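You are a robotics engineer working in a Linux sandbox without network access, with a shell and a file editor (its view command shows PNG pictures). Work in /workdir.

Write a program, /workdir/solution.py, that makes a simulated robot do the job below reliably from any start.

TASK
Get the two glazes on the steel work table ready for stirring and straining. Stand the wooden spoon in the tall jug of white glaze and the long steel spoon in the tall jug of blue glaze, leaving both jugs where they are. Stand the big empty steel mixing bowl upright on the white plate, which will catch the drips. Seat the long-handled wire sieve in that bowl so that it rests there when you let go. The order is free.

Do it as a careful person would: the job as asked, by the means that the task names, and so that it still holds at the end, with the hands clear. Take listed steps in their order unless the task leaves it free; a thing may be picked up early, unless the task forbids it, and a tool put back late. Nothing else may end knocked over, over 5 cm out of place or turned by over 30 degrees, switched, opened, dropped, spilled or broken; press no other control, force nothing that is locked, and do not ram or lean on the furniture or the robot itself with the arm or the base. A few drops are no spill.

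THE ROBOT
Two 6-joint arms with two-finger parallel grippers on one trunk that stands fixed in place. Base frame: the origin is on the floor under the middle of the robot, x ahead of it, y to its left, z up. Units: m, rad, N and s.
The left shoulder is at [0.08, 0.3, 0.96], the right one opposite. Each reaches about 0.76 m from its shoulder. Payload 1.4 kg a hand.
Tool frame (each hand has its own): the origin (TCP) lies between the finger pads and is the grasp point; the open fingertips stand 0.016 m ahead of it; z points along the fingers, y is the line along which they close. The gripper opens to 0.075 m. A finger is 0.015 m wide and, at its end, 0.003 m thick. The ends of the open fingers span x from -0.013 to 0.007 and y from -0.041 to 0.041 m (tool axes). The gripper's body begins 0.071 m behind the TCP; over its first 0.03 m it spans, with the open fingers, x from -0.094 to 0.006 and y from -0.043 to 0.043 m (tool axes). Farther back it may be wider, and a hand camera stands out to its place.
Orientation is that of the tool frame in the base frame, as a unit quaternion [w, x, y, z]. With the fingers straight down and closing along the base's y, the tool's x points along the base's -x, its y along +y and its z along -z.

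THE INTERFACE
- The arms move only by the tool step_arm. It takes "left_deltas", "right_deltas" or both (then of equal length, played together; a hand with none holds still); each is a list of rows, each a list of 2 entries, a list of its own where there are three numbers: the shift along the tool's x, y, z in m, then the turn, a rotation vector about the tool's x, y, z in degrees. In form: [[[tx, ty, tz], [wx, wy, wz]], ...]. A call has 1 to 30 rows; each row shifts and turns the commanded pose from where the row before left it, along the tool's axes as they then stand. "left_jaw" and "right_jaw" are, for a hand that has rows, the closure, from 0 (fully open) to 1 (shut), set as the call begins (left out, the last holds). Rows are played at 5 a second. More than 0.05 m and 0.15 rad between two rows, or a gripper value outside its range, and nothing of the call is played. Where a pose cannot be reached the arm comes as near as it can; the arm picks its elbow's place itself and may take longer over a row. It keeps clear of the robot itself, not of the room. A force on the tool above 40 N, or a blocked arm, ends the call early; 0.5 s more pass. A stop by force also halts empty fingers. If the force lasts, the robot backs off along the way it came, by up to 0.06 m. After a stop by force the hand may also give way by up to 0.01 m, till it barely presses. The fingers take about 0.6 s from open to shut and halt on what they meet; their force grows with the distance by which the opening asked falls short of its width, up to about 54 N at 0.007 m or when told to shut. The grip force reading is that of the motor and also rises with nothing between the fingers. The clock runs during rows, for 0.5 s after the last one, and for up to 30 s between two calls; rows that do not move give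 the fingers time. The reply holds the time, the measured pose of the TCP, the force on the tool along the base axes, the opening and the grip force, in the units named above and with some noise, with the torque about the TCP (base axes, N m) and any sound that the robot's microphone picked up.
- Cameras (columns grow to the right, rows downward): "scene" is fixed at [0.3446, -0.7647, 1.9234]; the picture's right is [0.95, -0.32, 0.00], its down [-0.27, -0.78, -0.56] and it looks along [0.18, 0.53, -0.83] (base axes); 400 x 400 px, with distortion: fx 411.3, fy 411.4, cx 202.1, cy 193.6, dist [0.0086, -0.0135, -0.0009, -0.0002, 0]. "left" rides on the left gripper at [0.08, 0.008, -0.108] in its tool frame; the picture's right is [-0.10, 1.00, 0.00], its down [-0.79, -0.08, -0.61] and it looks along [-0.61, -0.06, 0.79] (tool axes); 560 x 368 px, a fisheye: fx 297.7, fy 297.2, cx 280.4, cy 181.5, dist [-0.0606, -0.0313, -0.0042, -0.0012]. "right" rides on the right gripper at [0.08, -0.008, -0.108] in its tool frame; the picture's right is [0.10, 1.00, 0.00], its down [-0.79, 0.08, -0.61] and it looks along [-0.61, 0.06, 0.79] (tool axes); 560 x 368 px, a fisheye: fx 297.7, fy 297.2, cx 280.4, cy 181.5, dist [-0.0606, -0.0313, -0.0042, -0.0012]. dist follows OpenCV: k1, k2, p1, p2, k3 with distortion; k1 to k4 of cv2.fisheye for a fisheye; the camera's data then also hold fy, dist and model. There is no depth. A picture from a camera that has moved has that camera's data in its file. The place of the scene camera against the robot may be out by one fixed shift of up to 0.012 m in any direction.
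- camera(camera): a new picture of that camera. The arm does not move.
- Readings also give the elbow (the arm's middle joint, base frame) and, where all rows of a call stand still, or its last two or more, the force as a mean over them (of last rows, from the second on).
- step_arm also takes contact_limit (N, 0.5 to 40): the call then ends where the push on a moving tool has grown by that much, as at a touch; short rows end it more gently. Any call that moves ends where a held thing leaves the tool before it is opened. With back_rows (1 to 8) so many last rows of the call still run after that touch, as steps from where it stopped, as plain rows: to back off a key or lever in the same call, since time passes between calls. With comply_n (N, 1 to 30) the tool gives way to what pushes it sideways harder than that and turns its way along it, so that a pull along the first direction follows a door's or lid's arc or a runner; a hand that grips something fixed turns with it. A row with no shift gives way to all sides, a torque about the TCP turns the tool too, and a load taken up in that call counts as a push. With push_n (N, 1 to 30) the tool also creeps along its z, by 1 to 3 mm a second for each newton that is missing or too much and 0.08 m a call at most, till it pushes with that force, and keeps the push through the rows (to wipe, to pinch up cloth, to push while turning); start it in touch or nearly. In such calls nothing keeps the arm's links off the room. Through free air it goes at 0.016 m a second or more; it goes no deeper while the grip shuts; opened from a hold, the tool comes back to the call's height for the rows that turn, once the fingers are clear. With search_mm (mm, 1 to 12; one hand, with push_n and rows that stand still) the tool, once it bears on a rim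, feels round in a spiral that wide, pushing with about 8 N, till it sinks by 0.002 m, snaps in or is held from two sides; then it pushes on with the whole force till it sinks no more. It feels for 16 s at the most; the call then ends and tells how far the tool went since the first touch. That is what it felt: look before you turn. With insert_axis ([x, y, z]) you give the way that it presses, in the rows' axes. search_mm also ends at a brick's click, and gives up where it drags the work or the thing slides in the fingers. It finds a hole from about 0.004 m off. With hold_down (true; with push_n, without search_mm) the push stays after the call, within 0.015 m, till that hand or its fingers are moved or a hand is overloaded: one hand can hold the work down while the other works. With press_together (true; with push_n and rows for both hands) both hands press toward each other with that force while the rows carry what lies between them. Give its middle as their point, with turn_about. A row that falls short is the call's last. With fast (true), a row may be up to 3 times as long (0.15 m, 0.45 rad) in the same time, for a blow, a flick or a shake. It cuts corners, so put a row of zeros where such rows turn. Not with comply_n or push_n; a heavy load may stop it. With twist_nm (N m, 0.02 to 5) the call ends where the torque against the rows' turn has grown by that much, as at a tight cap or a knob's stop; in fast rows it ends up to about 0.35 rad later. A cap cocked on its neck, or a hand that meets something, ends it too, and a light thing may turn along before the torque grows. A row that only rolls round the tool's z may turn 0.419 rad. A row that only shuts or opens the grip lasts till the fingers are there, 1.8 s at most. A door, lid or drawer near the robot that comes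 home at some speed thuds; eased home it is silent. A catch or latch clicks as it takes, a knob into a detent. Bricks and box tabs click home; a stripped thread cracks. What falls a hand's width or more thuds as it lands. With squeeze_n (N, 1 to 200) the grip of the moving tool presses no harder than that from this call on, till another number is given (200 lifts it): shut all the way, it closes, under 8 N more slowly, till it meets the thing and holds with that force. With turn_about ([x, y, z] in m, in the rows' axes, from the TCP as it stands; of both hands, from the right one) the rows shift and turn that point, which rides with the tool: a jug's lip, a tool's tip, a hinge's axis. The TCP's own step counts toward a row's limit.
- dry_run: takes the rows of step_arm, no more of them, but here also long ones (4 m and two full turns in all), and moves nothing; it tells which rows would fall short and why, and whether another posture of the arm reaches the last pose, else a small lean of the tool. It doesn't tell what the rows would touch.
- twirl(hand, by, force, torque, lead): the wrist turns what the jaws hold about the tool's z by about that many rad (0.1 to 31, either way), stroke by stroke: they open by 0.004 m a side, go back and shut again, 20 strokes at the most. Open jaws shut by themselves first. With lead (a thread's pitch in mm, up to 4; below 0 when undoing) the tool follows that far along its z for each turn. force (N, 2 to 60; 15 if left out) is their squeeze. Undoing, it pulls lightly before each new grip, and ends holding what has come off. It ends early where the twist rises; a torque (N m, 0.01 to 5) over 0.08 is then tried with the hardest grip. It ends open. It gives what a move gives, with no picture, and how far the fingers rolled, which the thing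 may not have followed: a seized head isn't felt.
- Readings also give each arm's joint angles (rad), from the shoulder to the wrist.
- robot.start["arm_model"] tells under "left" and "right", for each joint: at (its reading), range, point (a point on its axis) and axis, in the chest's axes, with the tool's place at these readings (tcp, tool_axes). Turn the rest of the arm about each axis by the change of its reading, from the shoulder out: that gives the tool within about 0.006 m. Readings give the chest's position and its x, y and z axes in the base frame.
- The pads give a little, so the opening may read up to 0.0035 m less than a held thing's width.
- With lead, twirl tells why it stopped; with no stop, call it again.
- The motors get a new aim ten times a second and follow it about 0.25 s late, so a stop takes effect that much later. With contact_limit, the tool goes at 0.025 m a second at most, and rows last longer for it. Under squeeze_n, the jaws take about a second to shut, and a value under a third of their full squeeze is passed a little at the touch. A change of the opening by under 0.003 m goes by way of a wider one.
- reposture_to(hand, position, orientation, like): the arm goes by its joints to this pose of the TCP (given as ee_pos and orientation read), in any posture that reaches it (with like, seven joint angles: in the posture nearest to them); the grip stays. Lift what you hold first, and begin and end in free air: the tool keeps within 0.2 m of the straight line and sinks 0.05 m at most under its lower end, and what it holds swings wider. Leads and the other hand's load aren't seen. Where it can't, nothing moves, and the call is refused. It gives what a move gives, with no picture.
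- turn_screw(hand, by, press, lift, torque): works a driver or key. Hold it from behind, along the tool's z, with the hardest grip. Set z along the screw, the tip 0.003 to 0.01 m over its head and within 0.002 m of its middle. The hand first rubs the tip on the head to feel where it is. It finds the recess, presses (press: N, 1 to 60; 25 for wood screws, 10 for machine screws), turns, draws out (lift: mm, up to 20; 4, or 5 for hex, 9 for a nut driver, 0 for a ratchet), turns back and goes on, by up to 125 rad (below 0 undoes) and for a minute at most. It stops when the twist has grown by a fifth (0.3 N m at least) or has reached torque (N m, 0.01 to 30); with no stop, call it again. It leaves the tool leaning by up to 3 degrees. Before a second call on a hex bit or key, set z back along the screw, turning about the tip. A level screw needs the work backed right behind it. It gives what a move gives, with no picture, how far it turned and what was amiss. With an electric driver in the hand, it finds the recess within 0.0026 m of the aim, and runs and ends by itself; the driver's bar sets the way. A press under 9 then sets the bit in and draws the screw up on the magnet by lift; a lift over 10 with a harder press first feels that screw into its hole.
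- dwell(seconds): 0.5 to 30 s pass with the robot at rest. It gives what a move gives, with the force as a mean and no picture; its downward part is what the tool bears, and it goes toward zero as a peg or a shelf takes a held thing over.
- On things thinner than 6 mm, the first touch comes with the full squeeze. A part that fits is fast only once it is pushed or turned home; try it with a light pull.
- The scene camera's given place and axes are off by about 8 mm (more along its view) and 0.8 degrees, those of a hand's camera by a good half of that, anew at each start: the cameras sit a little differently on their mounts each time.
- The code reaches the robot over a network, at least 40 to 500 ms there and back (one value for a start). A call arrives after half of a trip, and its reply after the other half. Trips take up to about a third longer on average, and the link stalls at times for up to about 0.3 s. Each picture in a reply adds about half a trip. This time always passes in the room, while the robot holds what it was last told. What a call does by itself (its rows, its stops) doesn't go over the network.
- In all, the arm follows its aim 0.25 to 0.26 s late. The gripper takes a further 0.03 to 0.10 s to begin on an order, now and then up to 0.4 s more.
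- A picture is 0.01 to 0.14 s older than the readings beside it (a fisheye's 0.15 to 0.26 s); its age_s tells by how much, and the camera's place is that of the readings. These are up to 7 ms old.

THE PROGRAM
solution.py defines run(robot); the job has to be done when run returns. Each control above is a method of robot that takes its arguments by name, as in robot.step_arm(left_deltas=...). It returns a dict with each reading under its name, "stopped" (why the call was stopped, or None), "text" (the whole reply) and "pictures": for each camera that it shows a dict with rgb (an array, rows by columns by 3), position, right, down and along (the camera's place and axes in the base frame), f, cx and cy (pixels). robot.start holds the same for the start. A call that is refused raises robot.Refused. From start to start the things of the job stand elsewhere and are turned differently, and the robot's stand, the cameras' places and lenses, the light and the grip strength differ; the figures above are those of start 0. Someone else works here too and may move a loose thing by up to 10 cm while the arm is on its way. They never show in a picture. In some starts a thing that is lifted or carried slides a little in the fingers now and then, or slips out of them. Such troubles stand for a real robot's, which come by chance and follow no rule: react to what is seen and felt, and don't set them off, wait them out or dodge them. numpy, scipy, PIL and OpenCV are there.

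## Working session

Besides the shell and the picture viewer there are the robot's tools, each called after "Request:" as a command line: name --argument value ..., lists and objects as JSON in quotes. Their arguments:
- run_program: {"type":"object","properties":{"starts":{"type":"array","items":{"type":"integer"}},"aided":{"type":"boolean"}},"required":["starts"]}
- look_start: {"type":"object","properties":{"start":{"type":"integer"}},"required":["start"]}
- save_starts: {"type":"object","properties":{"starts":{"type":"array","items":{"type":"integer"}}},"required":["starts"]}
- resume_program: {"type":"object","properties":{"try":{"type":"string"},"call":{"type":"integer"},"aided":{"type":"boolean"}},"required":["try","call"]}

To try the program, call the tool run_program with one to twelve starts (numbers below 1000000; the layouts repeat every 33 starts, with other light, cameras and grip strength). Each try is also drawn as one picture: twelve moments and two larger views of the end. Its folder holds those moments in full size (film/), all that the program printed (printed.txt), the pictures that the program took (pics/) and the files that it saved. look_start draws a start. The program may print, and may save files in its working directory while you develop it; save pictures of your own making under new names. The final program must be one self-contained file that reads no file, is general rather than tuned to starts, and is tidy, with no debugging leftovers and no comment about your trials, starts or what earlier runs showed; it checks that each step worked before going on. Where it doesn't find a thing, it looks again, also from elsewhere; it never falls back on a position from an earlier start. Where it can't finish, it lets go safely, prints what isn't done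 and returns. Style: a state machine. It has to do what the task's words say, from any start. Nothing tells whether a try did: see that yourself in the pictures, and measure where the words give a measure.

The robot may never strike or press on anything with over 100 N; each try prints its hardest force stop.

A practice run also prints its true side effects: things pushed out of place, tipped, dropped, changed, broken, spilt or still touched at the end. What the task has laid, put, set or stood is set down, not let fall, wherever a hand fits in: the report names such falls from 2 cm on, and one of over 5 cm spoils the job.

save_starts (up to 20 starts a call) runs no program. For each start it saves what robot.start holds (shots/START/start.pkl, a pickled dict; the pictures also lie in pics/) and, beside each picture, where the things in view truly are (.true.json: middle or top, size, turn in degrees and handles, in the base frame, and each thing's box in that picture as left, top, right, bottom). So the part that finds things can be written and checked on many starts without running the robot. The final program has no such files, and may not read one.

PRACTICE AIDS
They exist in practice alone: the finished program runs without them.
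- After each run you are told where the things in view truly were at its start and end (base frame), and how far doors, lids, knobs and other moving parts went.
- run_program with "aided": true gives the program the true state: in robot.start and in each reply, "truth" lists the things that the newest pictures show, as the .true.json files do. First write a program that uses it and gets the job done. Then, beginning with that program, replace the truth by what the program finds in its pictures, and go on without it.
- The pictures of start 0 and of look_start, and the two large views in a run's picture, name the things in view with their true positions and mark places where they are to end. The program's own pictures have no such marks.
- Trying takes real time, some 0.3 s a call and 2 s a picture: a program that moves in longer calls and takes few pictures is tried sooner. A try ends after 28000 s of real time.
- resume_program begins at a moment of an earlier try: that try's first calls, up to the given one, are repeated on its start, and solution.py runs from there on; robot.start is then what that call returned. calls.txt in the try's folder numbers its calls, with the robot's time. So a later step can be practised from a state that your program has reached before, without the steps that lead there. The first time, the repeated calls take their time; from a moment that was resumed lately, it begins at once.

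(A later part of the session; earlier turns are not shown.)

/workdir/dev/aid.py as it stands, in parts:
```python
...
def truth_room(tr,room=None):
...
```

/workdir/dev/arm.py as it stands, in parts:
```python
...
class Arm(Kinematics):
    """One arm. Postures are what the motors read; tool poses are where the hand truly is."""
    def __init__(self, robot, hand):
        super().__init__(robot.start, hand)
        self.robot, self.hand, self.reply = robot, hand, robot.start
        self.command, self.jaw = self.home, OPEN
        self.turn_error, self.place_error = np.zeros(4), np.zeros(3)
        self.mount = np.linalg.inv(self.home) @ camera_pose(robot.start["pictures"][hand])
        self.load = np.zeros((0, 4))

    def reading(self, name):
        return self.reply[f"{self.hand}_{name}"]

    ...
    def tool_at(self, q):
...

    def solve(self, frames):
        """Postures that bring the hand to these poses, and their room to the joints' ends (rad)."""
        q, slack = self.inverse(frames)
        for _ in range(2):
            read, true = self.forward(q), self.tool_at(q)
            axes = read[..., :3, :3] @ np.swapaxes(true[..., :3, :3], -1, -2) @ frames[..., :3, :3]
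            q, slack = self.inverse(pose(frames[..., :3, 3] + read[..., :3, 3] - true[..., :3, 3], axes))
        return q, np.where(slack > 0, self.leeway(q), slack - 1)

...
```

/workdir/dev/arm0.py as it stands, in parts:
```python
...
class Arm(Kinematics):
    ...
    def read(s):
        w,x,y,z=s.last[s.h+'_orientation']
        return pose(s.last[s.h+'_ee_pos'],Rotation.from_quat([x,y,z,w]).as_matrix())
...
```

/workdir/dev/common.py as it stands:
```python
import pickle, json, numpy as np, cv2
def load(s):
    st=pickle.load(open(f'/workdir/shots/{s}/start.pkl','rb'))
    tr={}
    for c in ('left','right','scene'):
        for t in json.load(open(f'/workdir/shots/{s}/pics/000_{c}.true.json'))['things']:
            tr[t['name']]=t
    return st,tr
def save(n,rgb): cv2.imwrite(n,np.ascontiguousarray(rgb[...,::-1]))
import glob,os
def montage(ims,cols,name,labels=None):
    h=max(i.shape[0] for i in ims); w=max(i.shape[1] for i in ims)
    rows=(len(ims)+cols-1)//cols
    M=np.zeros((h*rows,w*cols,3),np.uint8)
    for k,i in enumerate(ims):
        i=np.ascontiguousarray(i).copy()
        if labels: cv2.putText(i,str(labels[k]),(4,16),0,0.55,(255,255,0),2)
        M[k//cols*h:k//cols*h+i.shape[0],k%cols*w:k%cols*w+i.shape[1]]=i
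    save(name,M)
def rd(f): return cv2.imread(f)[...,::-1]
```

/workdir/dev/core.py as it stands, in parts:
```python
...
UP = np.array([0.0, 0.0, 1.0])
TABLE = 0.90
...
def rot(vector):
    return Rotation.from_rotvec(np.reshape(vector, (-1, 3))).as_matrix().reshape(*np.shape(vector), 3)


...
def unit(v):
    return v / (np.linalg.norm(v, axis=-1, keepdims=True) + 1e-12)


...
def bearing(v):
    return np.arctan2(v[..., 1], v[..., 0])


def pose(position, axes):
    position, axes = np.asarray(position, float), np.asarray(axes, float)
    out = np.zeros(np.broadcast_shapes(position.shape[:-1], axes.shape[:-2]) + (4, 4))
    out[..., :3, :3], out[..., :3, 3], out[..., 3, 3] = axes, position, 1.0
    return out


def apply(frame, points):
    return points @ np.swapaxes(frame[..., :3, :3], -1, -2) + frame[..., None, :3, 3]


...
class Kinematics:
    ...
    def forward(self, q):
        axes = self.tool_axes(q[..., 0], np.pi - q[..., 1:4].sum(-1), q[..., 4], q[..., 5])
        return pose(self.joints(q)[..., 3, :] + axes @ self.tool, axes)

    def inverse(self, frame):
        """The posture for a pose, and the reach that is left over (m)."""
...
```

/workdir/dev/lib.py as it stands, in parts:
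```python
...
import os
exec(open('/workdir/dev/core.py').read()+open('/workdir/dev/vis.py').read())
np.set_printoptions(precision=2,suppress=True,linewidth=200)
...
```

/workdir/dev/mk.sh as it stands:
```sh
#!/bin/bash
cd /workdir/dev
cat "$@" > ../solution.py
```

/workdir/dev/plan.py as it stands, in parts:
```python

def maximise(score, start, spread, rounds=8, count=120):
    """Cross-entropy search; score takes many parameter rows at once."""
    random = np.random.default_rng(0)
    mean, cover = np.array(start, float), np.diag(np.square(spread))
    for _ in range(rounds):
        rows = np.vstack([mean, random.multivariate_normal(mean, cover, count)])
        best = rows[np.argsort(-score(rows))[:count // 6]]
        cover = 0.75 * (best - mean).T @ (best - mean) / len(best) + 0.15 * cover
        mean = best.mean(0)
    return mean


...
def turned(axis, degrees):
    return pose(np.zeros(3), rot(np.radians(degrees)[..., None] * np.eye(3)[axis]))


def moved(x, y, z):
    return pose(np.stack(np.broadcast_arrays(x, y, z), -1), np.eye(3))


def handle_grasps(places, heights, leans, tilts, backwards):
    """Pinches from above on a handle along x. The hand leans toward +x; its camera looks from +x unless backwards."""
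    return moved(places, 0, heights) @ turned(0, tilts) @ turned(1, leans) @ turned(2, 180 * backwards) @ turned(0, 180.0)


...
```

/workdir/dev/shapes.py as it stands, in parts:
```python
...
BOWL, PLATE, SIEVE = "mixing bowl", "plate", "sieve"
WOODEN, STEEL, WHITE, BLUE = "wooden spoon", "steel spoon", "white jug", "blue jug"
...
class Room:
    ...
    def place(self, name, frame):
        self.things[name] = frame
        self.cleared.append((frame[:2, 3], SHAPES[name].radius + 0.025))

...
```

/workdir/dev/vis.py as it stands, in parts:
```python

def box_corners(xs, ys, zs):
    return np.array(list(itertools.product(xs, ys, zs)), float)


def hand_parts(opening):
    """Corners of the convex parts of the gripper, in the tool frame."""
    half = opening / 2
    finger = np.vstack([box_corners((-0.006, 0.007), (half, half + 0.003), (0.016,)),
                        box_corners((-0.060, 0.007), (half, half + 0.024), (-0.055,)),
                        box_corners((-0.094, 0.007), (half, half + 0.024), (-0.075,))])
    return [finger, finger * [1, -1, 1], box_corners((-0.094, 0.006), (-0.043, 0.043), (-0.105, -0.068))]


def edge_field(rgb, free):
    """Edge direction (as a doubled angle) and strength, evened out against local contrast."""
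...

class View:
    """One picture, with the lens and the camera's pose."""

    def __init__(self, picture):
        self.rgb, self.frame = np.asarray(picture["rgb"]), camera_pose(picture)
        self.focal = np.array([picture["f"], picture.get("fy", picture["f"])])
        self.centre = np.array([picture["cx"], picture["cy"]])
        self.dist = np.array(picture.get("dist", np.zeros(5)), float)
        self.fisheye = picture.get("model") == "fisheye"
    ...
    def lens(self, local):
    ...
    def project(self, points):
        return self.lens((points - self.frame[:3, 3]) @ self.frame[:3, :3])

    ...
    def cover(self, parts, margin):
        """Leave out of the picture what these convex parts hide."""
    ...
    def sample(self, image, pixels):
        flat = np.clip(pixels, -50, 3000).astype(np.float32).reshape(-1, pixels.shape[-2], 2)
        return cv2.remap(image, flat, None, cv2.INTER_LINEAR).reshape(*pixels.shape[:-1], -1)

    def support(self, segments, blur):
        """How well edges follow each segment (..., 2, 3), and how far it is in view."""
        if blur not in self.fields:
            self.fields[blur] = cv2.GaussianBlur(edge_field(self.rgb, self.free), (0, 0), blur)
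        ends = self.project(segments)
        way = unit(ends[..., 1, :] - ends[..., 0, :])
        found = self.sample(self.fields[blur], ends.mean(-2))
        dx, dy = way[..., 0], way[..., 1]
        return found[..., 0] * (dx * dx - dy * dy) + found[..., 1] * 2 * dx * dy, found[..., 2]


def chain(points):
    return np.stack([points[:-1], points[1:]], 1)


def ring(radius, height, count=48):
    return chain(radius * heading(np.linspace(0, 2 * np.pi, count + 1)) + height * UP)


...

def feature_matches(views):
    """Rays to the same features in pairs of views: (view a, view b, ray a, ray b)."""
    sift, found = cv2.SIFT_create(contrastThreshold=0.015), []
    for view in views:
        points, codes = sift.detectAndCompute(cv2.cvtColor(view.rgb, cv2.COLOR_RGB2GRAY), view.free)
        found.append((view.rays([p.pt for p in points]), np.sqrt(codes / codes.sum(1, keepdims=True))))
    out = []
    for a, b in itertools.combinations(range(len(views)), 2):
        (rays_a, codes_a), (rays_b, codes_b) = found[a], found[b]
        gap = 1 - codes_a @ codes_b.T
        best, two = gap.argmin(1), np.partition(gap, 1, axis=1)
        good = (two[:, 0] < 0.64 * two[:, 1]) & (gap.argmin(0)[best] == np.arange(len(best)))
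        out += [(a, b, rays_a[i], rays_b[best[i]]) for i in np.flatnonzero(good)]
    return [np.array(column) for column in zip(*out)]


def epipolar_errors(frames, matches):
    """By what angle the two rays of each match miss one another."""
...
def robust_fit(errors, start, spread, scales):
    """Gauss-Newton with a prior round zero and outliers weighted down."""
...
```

View /workdir/dev/m.png

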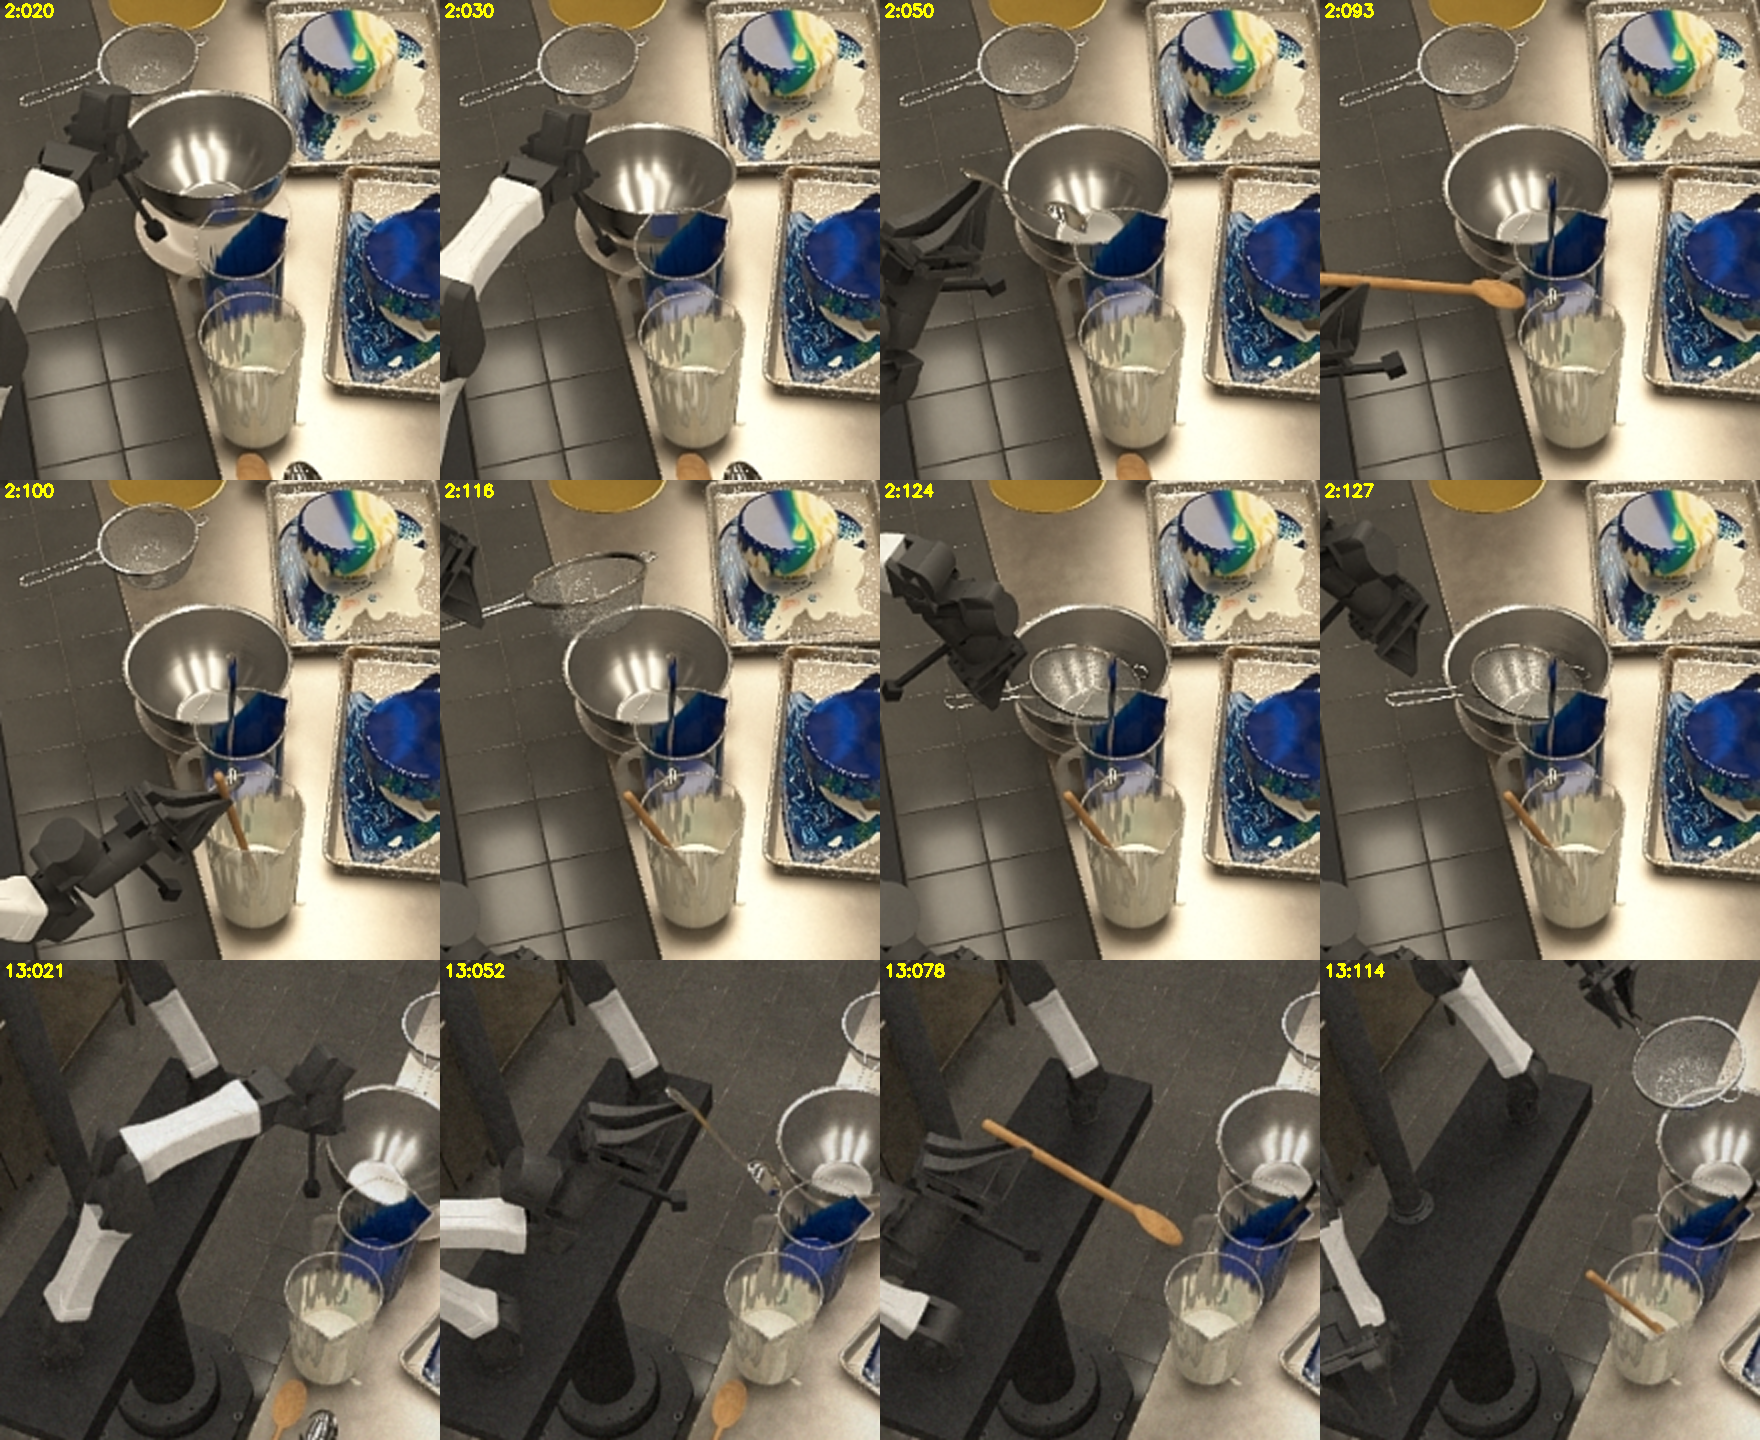

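```bash
cd /workdir/dev; cp vis.py vis0.py; sed -i 's#dev/vis.py#dev/vis0.py#' lib.py; python - <<'E'
s=open('vis0.py').read()
import re
def cut(s,a,b): i=s.index(a); j=s.index(b,i); return s[:i]+s[j:]
s=cut(s,'def box_corners','def hand_parts')
s=cut(s,'def chain(','def feature_matches')
a=s.index('    def support(self'); b=s.index('def feature_matches')
s=s[:a]+'''    def support(self, wires, frames, blur):
        """For each frame and wire: how well edges follow the wire, and how far it is in view."""
        if blur not in self.fields:
            self.fields[blur] = cv2.GaussianBlur(edge_field(self.rgb, self.free), (0, 0), blur)
        local = np.linalg.inv(self.frame) @ frames
        first, last = apply(local, wires[:, :3]), apply(local, wires[:, 3:6])
        a, b = self.lens(first), self.lens(last)
        length = np.linalg.norm(b - a, axis=-1)
        dx, dy = np.moveaxis(unit(b - a), -1, 0)
        middle = self.lens((first + last) / 2)
        side = np.stack([-dy, dx], -1) * (self.focal[0] * wires[:, 6] / np.linalg.norm(first + last, axis=-1) * 2)[..., None]
        found = (self.sample(self.fields[blur], middle + side) + self.sample(self.fields[blur], middle - side)) / 2
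        weight = np.minimum(length / 4, 1)
        return (found[..., 0] * (dx * dx - dy * dy) + found[..., 1] * 2 * dx * dy) * weight, found[..., 2] * weight

    def from_above(self, height):
        """The edge field of the table's top, as if all in the picture lay at this height."""
        if ("above", height) not in self.fields:
            pixels = self.project(CELLS + height * UP)
            free = self.sample(self.free, pixels)[..., 0] & (np.linalg.norm(np.gradient(pixels, axis=0), axis=-1) > 0.3)
            field = edge_field(self.sample(cv2.GaussianBlur(self.rgb, (0, 0), 0.6), pixels), free)
            self.fields["above", height] = cv2.GaussianBlur(field, (0, 0), 2.2)[::2, ::2]
        return self.fields["above", height]


'''+s[b:]
s=s.replace('class View:','CELLS = np.dstack([*np.meshgrid(np.arange(0.2, 0.95, 0.002), np.arange(-0.9, 0.9, 0.002)), np.full((900, 375), TABLE)])\n\n\nclass View:')
open('vis.py','w').write(s)
s=open('plan.py').read()
a=s.index('def maximise'); b=s.index('def handle_grasps')
open('core.py','a').write('\n\n'+s[a:b].rstrip()+'\n')
open('plan.py','w').write(s[:a]+s[b:])
E
cat > outl.py <<'E'


def wires(segments, radius=0.0, gap=0.012):
    """Rows (end, end, radius) of short pieces that make up these segments."""
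    pieces = [chain(np.linspace(a, b, int(np.linalg.norm(b - a) / gap) + 2)) for a, b in segments]
    return np.insert(np.vstack(pieces).reshape(-1, 6), 6, radius, 1)


def oval(centre, length, width, height):
    return ring(1.0, 0.0, 20)[[*range(9), *range(11, 20)]] * [length, width, 0] + [centre, 0, height]


def mirrored(points):
    return np.vstack([chain(points), chain(points) * [1, -1, 1]])


def sieve_outline():
    handle = mirrored([(0.085, 0.019, 0), (0.116, 0.0095, 0), (0.221, 0.012, 0), (0.229, 0.0085, 0), (0.232, 0, 0)])
    ear = mirrored([(-0.086, 0.014, 0), (-0.103, 0.012, 0), (-0.11, 0, 0)])
    flat = np.vstack([wires(ring(0.085, 0.0), 0.0022), wires(handle, 0.0018), wires(ear, 0.0015, 0.02)])
    flat[:, [2, 5]] = 0.079 - 0.1 * flat[:, [0, 3]]
    return flat


OUTLINES = {
    BOWL: np.vstack([wires(ring(0.124, 0.122, 72), 0.0025), wires(ring(0.057, 0.005, 16), 0.0, 0.03)]),
    PLATE: wires(ring(0.1275, 0.025, 72)),
    SIEVE: sieve_outline(),
    WOODEN: np.vstack([np.repeat(wires(chain([(-0.148, 0, 0.006), (0.064, 0, 0.008)]), 0.0055), 2, 0),
                       wires(oval(0.107, 0.044, 0.024, 0.008), 0.0, 0.02)]),
    STEEL: np.vstack([wires(mirrored([(-0.133, 0.002, 0.002), (-0.127, 0.008, 0.002), (-0.08, 0.008, 0.008), (0.05, 0.004, 0.018)])),
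                      wires(oval(0.094, 0.04, 0.028, 0.014), 0.0, 0.02)]),
    WHITE: np.vstack([wires(ring(0.0665, 0.201), 0.0012), wires(ring(0.061, 0.042, 16), 0.0, 0.03)]),
    BLUE: np.vstack([wires(ring(0.064, 0.199), 0.0012), wires(ring(0.057, 0.062, 16), 0.0, 0.03)]),
}


def match(outline, views, frames, blur):
    """How well the outline, put at each of the frames, agrees with the views: about 1 for a clear match."""
    agree, seen = np.sum([np.sum(view.support(outline, frames, blur), -1) for view in views], 0)
    return agree / (seen + 0.5 * len(outline))


def refine(outline, views, place, spread, blurs=(4.0, 2.0, 1.2)):
    """The best of the frames place(row) for rows of about this spread round zero, with its match."""
    row, spread = np.zeros(len(spread)), np.array(spread, float)
    for step, blur in enumerate(blurs):
        row = maximise(lambda rows: match(outline, views, place(rows), blur) - 0.01 * ((rows / spread) ** 2).sum(1),
                       row, spread / 2.5 ** step, 4, 12 * len(spread) + 24)
    frames = place(row[None])
    return match(outline, views, frames, blurs[-1])[0], frames[0]


def on_table(frame):
    return lambda rows: moved(rows[:, 0], rows[:, 1], 0) @ frame @ turned(2, rows[:, 2])


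def likely_places(outline, views, yaws, count, allowed):
    """Frames on the table where the upper part of the outline is most likely seen."""
    top = outline[outline[:, 2] > outline[:, 2].max() - 0.04]
    field = np.sum([view.from_above(round(top[:, 2].mean(), 2)) for view in views], 0)
    field = field[..., :2] / np.sqrt(field[..., 2:] + 1)
    cells, scores = CELLS[::2, ::2], []
    for yaw in yaws:
        a, b = (apply(turned(2, yaw), ends)[:, :2] / 0.004 for ends in (top[:, :3], top[:, 3:6]))
        angle = 2 * bearing(b - a)
        for side in (1, -1):
            pass
        middle = np.int32(np.round((a + b) / 2))
        kernel = np.zeros((121, 121, 2), np.float32)
        np.add.at(kernel, (middle[:, 1] + 60, middle[:, 0] + 60), np.column_stack([np.cos(angle), np.sin(angle)]))
        scores.append(sum(cv2.filter2D(field[..., i], -1, kernel[..., i], borderType=cv2.BORDER_CONSTANT) for i in (0, 1)))
    scores = np.where(allowed(cells), scores, -np.inf)
    places = []
    for _ in range(count):
        turn, row, column = np.unravel_index(scores.argmax(), scores.shape)
        places.append(pose(cells[row, column], np.eye(3)) @ turned(2, yaws[turn]))
        alike = np.cos(np.radians(np.subtract(yaws, yaws[turn]))) > 0.9
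        scores[alike, max(row - 8, 0):row + 9, max(column - 8, 0):column + 9] = -np.inf
    return places
E
python - <<'E'
s=open('/workdir/dev/arm.py').read()
s=s.replace('''    def solve(self, frames):''','''    def view(self, picture):
        view = View(picture)
        view.posture = self.inverse(view.frame @ np.linalg.inv(self.built_mount))[0]
        view.cover([apply(self.forward(view.posture), part) for part in hand_parts(self.reading("opening"))], 12)
        view.frame = self.tool_at(view.posture) @ self.mount
        return view

    def calibrate(self, views):
        """Finds how wrist and camera truly sit, from what the views have in common."""
        matches, postures = feature_matches(views), np.array([view.posture for view in views])

        def cameras(x):
            self.turn_error, self.mount = x[:4], pose(x[4:7], rot(x[7:])) @ self.built_mount
            return self.tool_at(postures) @ self.mount

        spread = np.r_[np.radians([1, 3, 3, 3]), [0.004] * 3, [0.006] * 3]
        best = robust_fit(lambda x: epipolar_errors(cameras(x), matches), np.zeros(10), spread,
                          np.array([20, 12, 6, 3, 1.5, 1]) / 298)
        for view, frame in zip(views, cameras(best)):
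            view.frame = frame

    def solve(self, frames):''')
s=s.replace("self.mount = np.linalg.inv(self.home)","self.mount = self.built_mount = np.linalg.inv(self.home)")
open('/workdir/dev/arm.py','w').write(s)
E
cat > dv.py <<'E'
from common import *
import time
for f in ('core','shapes','vis','outl','arm','plan','aid'): exec(compile(open(f'/workdir/dev/{f}.py').read(),f+'.py','exec'))
np.set_printoptions(precision=2,suppress=True,linewidth=200)
class Fake:
    def __init__(s,st): s.start=st
def pics(run,cam):
    d=glob.glob(f'/workdir/runs/{run}')[0]; out=[]
    for f in sorted(glob.glob(d+f'/pics/*_{cam}.png')):
        p=json.load(open(f[:-4]+'.json')); p['rgb']=np.ascontiguousarray(rd(f)); p['file']=f; out.append(p)
    return out
def draw(im,view,w,F,col,sc=1):
    a,b=(view.project(apply(F,w[:,k:k+3])) for k in (0,3))
    for p,q in zip((a+.5)*sc-.5,(b+.5)*sc-.5):
        if max(abs(p).max(),abs(q).max())<3000: cv2.line(im,tuple(np.int32(p*16)),tuple(np.int32(q*16)),col,1,cv2.LINE_AA,4)
def survey(s):
    st,tr=load(s); A={h:Arm(Fake(st),h) for h in ('right','left')}; V={}
    for h,a in A.items():
        a.reply={h+'_opening':0.004}; V[h]=[a.view(p) for p in pics(f'008_start{s}',h)[1:]]; a.calibrate(V[h])
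    return st,tr,A,V
E
cat > v1.py <<'E'
from dv import *
import sys
for s in (0,1,7,11,27,32):
    t0=time.time(); st,tr,A,V=survey(s); room=truth_room(tr); views=V['right']+V['left']
    print(s,'calib %.1fs'%(time.time()-t0),[np.degrees(a.turn_error).round(1) for a in A.values()])
    for name in (BOWL,PLATE,WHITE,BLUE,SIEVE,WOODEN,STEEL):
        t0=time.time(); o=OUTLINES[name]
        yaws=np.arange(0,360,5.0) if name in (SIEVE,WOODEN,STEEL) else [0.0]
        P=likely_places(o,views,yaws,4,lambda c:c[...,0]>0); t1=time.time()
        R=[refine(o,views,on_table(p),(0.006,0.006,3)) for p in P]; T=room.things.get(name,np.eye(4))
        print('  %-12s'%name,' | '.join('%.2f %s %4.0f'%(m,((F-T)[:2,3]*1000).round(),np.degrees(bearing((T[:3,:3].T@F[:3,0])))) for m,F in R),'%.1f %.1fs'%(t1-t0,time.time()-t1))
E
python v1.py
```

```text
0 calib 2.1s [array([-0.2, -0.7,  0.6,  2.7]), array([ 0.7, -4.8, -1.6,  1.6])]
  mixing bowl  0.60 [-2.  4.]  -90 | 0.28 [ 58. 846.]  -90 | 0.18 [-175.  576.]  -90 | 0.23 [108. 434.]  -89 1.0 1.8s
  plate        0.76 [-9.  4.]  -90 | 0.29 [ 40. -21.]  -91 | 0.30 [295. 331.]  -91 | 0.32 [  5. 254.]  -89 0.8 0.7s
  white jug    0.38 [ 24. 163.]   73 | 0.15 [-59. 269.]   75 | 0.38 [ 297. -471.]   75 | 0.26 [ 300. -326.]   75 0.8 0.6s
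  blue jug     0.35 [-1.  6.]  -18 | 0.34 [ 275. -629.]  -16 | 0.16 [-81. 107.]  -18 | 0.26 [ 278. -482.]  -16 0.0 0.6s
  sieve        0.59 [-8.  4.]    3 | 0.45 [-6.  5.]  -33 | 0.38 [-8.  1.]  147 | 0.37 [-7.  1.] -159 1.3 0.7s
  wooden spoon 1.08 [-3.  4.]    0 | 0.62 [192. 833.]  170 | 0.57 [-41. 278.]    0 | 0.58 [-41. 240.]    0 1.3 0.5s
  steel spoon  0.95 [-64.  38.]    1 | 0.77 [-64.   6.]    1 | 0.58 [154. 825.]  166 | 0.57 [133. 881.]  -11 0.5 0.5s
1 calib 1.0s [array([ 0.6, -2. , -0.2,  1.7]), array([ 1.8, -2.5, -1.8,  0.1])]
  mixing bowl  0.55 [-5.  1.]  -90 | 0.18 [-169.  579.]  -91 | 0.18 [-109.   -0.]  -91 | 0.23 [-155.  941.]  -89 0.8 1.5s
  plate        0.97 [-7. -5.]  -90 | 0.29 [ 31. -18.]  -90 | 0.25 [ 27. -52.]  -89 | 0.26 [ 13. 248.]  -90 0.9 0.8s
  white jug    0.33 [ 23. 158.]   74 | 0.18 [-73. 240.]   73 | 0.38 [0. 3.]   76 | 0.24 [-49. 641.]   74 0.9 0.7s
  blue jug     0.36 [-2. -0.]  -15 | 0.18 [-94.  80.]  -16 | 0.27 [-70. 485.]  -16 | 0.25 [ -24. -150.]  -16 0.0 0.7s
  sieve        0.58 [-3. -3.]   -2 | 0.42 [-4. -6.]  -42 | 0.39 [13.  5.] -102 | 0.37 [-3. -2.]  124 1.6 0.9s
  wooden spoon 1.03 [-4.  3.]    0 | 0.48 [-53. 255.] -179 | 0.53 [-53. 715.] -179 | 0.48 [-53. 294.]    0 1.6 0.7s
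  steel spoon  0.89 [-66.  36.]    1 | 0.79 [-66.   6.]    1 | 0.55 [129. 817.]  169 | 0.58 [129. 841.]   -7 0.6 0.6s
7 calib 1.5s [array([ 0.1, -1.9,  1.6,  2.7]), array([-0.4, -0.8,  1.7,  2.2])]
  mixing bowl  0.67 [-6.  3.]  -91 | 0.27 [ 49. 828.]  -89 | 0.23 [ 62. 434.]  -90 | 0.18 [-196.  571.]  -91 0.9 1.8s
  plate        0.88 [-9.  4.]  -90 | 0.36 [300. 329.]  -89 | 0.27 [ 28. -26.]  -91 | 0.36 [307. 375.]  -88 1.0 0.8s
  white jug    0.50 [ 23. 161.]   73 | 0.47 [-1.  4.]   73 | 0.19 [-59. 262.]   76 | 0.23 [-29. 886.]   74 0.9 0.8s
  blue jug     0.55 [-1.  5.]  -16 | 0.34 [ -23. -151.]  -17 | 0.18 [-79. 106.]  -17 | 0.35 [-53. 731.]  -17 0.0 0.7s
  sieve        0.64 [-4. -1.]   -0 | 0.38 [7. 5.] -138 | 0.41 [2. 7.]  -73 | 0.49 [-4. -1.]   74 1.6 0.9s
  wooden spoon 1.03 [-4.  2.]   -0 | 0.58 [-56. 723.] -179 | 0.62 [246. 945.]  -10 | 0.66 [191. 825.]  169 1.6 0.6s
  steel spoon  0.90 [-65.  36.]    0 | 0.62 [123. 825.]  168 | 0.55 [131. 863.]  168 | 0.60 [139. 902.]  -11 0.6 0.5s
11 calib 1.2s [array([ 0.1,  0.6,  2.2, -0.1]), array([-0.6, -0.2,  1. ,  4.5])]
  mixing bowl  0.64 [-8.  4.]  -90 | 0.23 [ 71. 426.]  -91 | 0.27 [ 62. 831.]  -89 | 0.18 [-135.  945.]  -91 0.8 1.5s
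  plate        0.67 [-3. -5.]  -90 | 0.27 [ 37. -34.]  -89 | 0.34 [308. 329.]  -89 | 0.25 [ 66. 406.]  -90 0.8 0.7s
  white jug    0.44 [ 24. 154.]   74 | 0.42 [-1. -2.]   76 | 0.18 [-59. 255.]   75 | 0.22 [-23. 891.]   74 0.8 0.6s
  blue jug     0.47 [-1. -4.]  -15 | 0.34 [ -24. -156.]  -14 | 0.19 [-80.  99.]  -17 | 0.26 [-46. 736.]  -16 0.0 0.6s
  sieve        0.67 [0. 3.]   -0 | 0.37 [ 7. 14.]  150 | 0.37 [0. 7.] -148 | 0.45 [2. 3.]   27 1.3 0.7s
  wooden spoon 0.58 [-52. 249.] -180 | 0.57 [-40. 273.]    0 | 0.58 [-53. 198.]  180 | 0.95 [-5.  2.]   -0 1.3 0.6s
  steel spoon  0.86 [-67.  34.]    0 | 0.55 [132. 821.]  168 | 0.58 [167. 839.]  164 | 0.53 [143. 883.]  -12 0.6 0.5s
27 calib 1.2s [array([ 0.2, -0.1,  1.8, -2.1]), array([ 0.7, -3.5,  0.6, -2.2])]
  mixing bowl  0.64 [-3.  1.]    3 | 0.19 [-201.  602.]    2 | 0.23 [  8. 882.]    3 | 0.22 [ 53. 893.]    4 0.8 1.5s
  plate        0.86 [-6. -1.]  -90 | 0.26 [ 42. -24.]  -90 | 0.27 [305. 315.]  -89 | 0.27 [293. -71.]  -90 0.8 0.7s
  white jug    0.50 [ 25. 156.]   74 | 0.19 [-23. 277.]   76 | 0.29 [ 300. -461.]   74 | 0.35 [-1. -1.]   73 0.8 0.6s
  blue jug     0.49 [ 0. -3.]  -14 | 0.32 [ 278. -619.]  -16 | 0.18 [-35. 126.]  -15 | 0.24 [ 267. -424.]  -15 0.0 0.6s
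  sieve        0.53 [-3.  1.]   -1 | 0.44 [1. 0.]   98 | 0.37 [-8. -4.] -105 | 0.38 [-8. -2.] -151 1.3 0.7s
  wooden spoon 0.52 [-42. 735.]  179 | 0.63 [226. 817.]  167 | 0.50 [212. 493.]  159 | 0.44 [-41. 763.]  180 1.3 0.5s
  steel spoon  0.73 [-263.  -66.]   94 | 0.56 [-31. 714.] -103 | 0.55 [-29. 759.] -103 | 0.45 [ -1. 812.]   73 0.6 0.5s
32 calib 1.2s [array([ 0.6, -2.2, -0.6, -0.2]), array([ 0.3, -0.8,  0. ,  1.3])]
  mixing bowl  0.69 [-5.  1.]   -2 | 0.28 [-15.  31.]   -2 | 0.22 [-60.  -2.]   -1 | 0.21 [-66.  65.]   -1 0.8 1.5s
  plate        0.69 [-5.  3.]  -90 | 0.39 [ 163. -632.]  -89 | 0.31 [297. 318.]  -89 | 0.27 [ 332. -209.]  -90 0.8 0.7s
  white jug    0.40 [ 26. 163.]   77 | 0.38 [2. 4.]   72 | 0.34 [ 292. -542.]   76 | 0.15 [ 297. -323.]   76 0.8 0.6s
  blue jug     0.43 [0. 6.]  -15 | 0.26 [ -18. -150.]  -16 | 0.21 [ 280. -477.]  -18 | 0.43 [ 271. -699.]  -15 0.0 0.6s
  sieve        0.42 [-2.  0.]   98 | 0.49 [-6.  1.]    1 | 0.36 [-4. -0.]   71 | 0.29 [5. 5.] -158 1.4 0.8s
  wooden spoon 1.11 [-8.  0.]   -0 | 0.59 [-57.  39.]   -0 | 0.60 [-58. -34.]    0 | 0.61 [-58.   1.]    0 1.4 0.6s
  steel spoon  1.00 [-248.  -64.]   88 | 0.68 [-247. -143.]  -93 | 0.75 [-248.  -94.]   88 | 0.53 [-250.  -89.] -101 0.6 0.5s
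```

```bash
cd /workdir/dev; cat > v2.py <<'E'
from dv import *
ims=[]
for s in (0,11,27,32):
    st,tr,A,V=survey(s); views=V['right']+V['left']; room=truth_room(tr)
    C=CELLS+0.01*UP; L=[]
    for v in views:
        p=v.project(C); f=v.sample(v.free,p)[...,0]&(np.linalg.norm(np.gradient(p,axis=0),axis=-1)>0.6)
        L.append(np.where(f[...,None],v.sample(v.rgb,p),np.nan))
    import warnings; warnings.simplefilter('ignore')
    M=np.nan_to_num(np.nanmedian(L,0)).astype(np.uint8)
    F=np.sum([v.from_above(0.01) for v in views],0); E=np.linalg.norm(F[...,:2],axis=-1)/(F[...,2]+1)
    E=cv2.resize(np.uint8(np.clip(E*300,0,255)),M.shape[1::-1])
    o=lambda a: np.ascontiguousarray(np.swapaxes(a,0,1)[::-1,::-1])[30:320]
    ims+=[o(M),o(np.dstack([E]*3))]
montage(ims,2,'m.png')
E
python v2.py
```

```text
(no output)
```

View /workdir/dev/m.png

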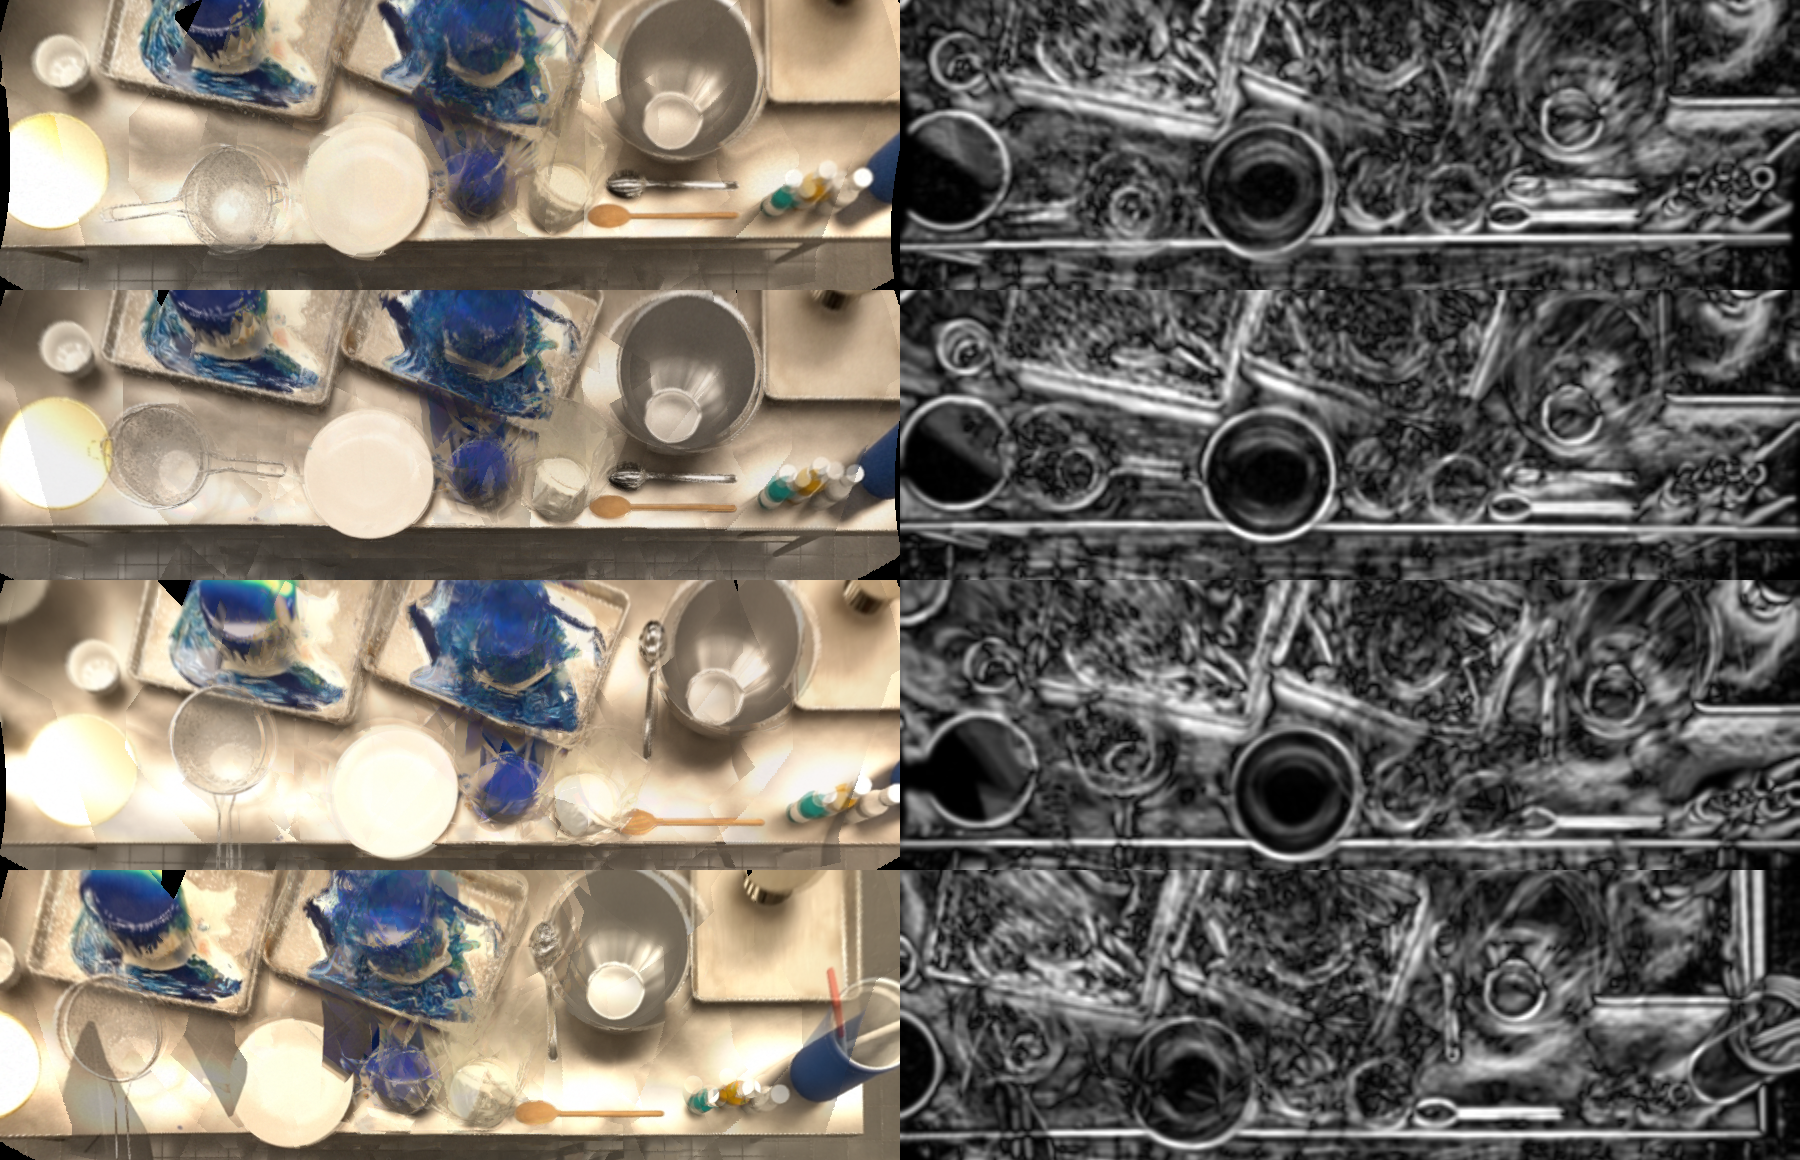

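```bash
cd /workdir/dev; ./mk.sh core.py e4.py; head -c 300 ../solution.py
```

```text
import itertools

import cv2
import numpy as np
from scipy.spatial.transform import Rotation

UP = np.array([0.0, 0.0, 1.0])
TABLE = 0.90
OPEN = 0.075


def rot(vector):
    return Rotation.from_rotvec(np.reshape(vector, (-1, 3))).as_matrix().reshape(*np.shape(vector), 3)


def rotvec(matrix):
    r
```

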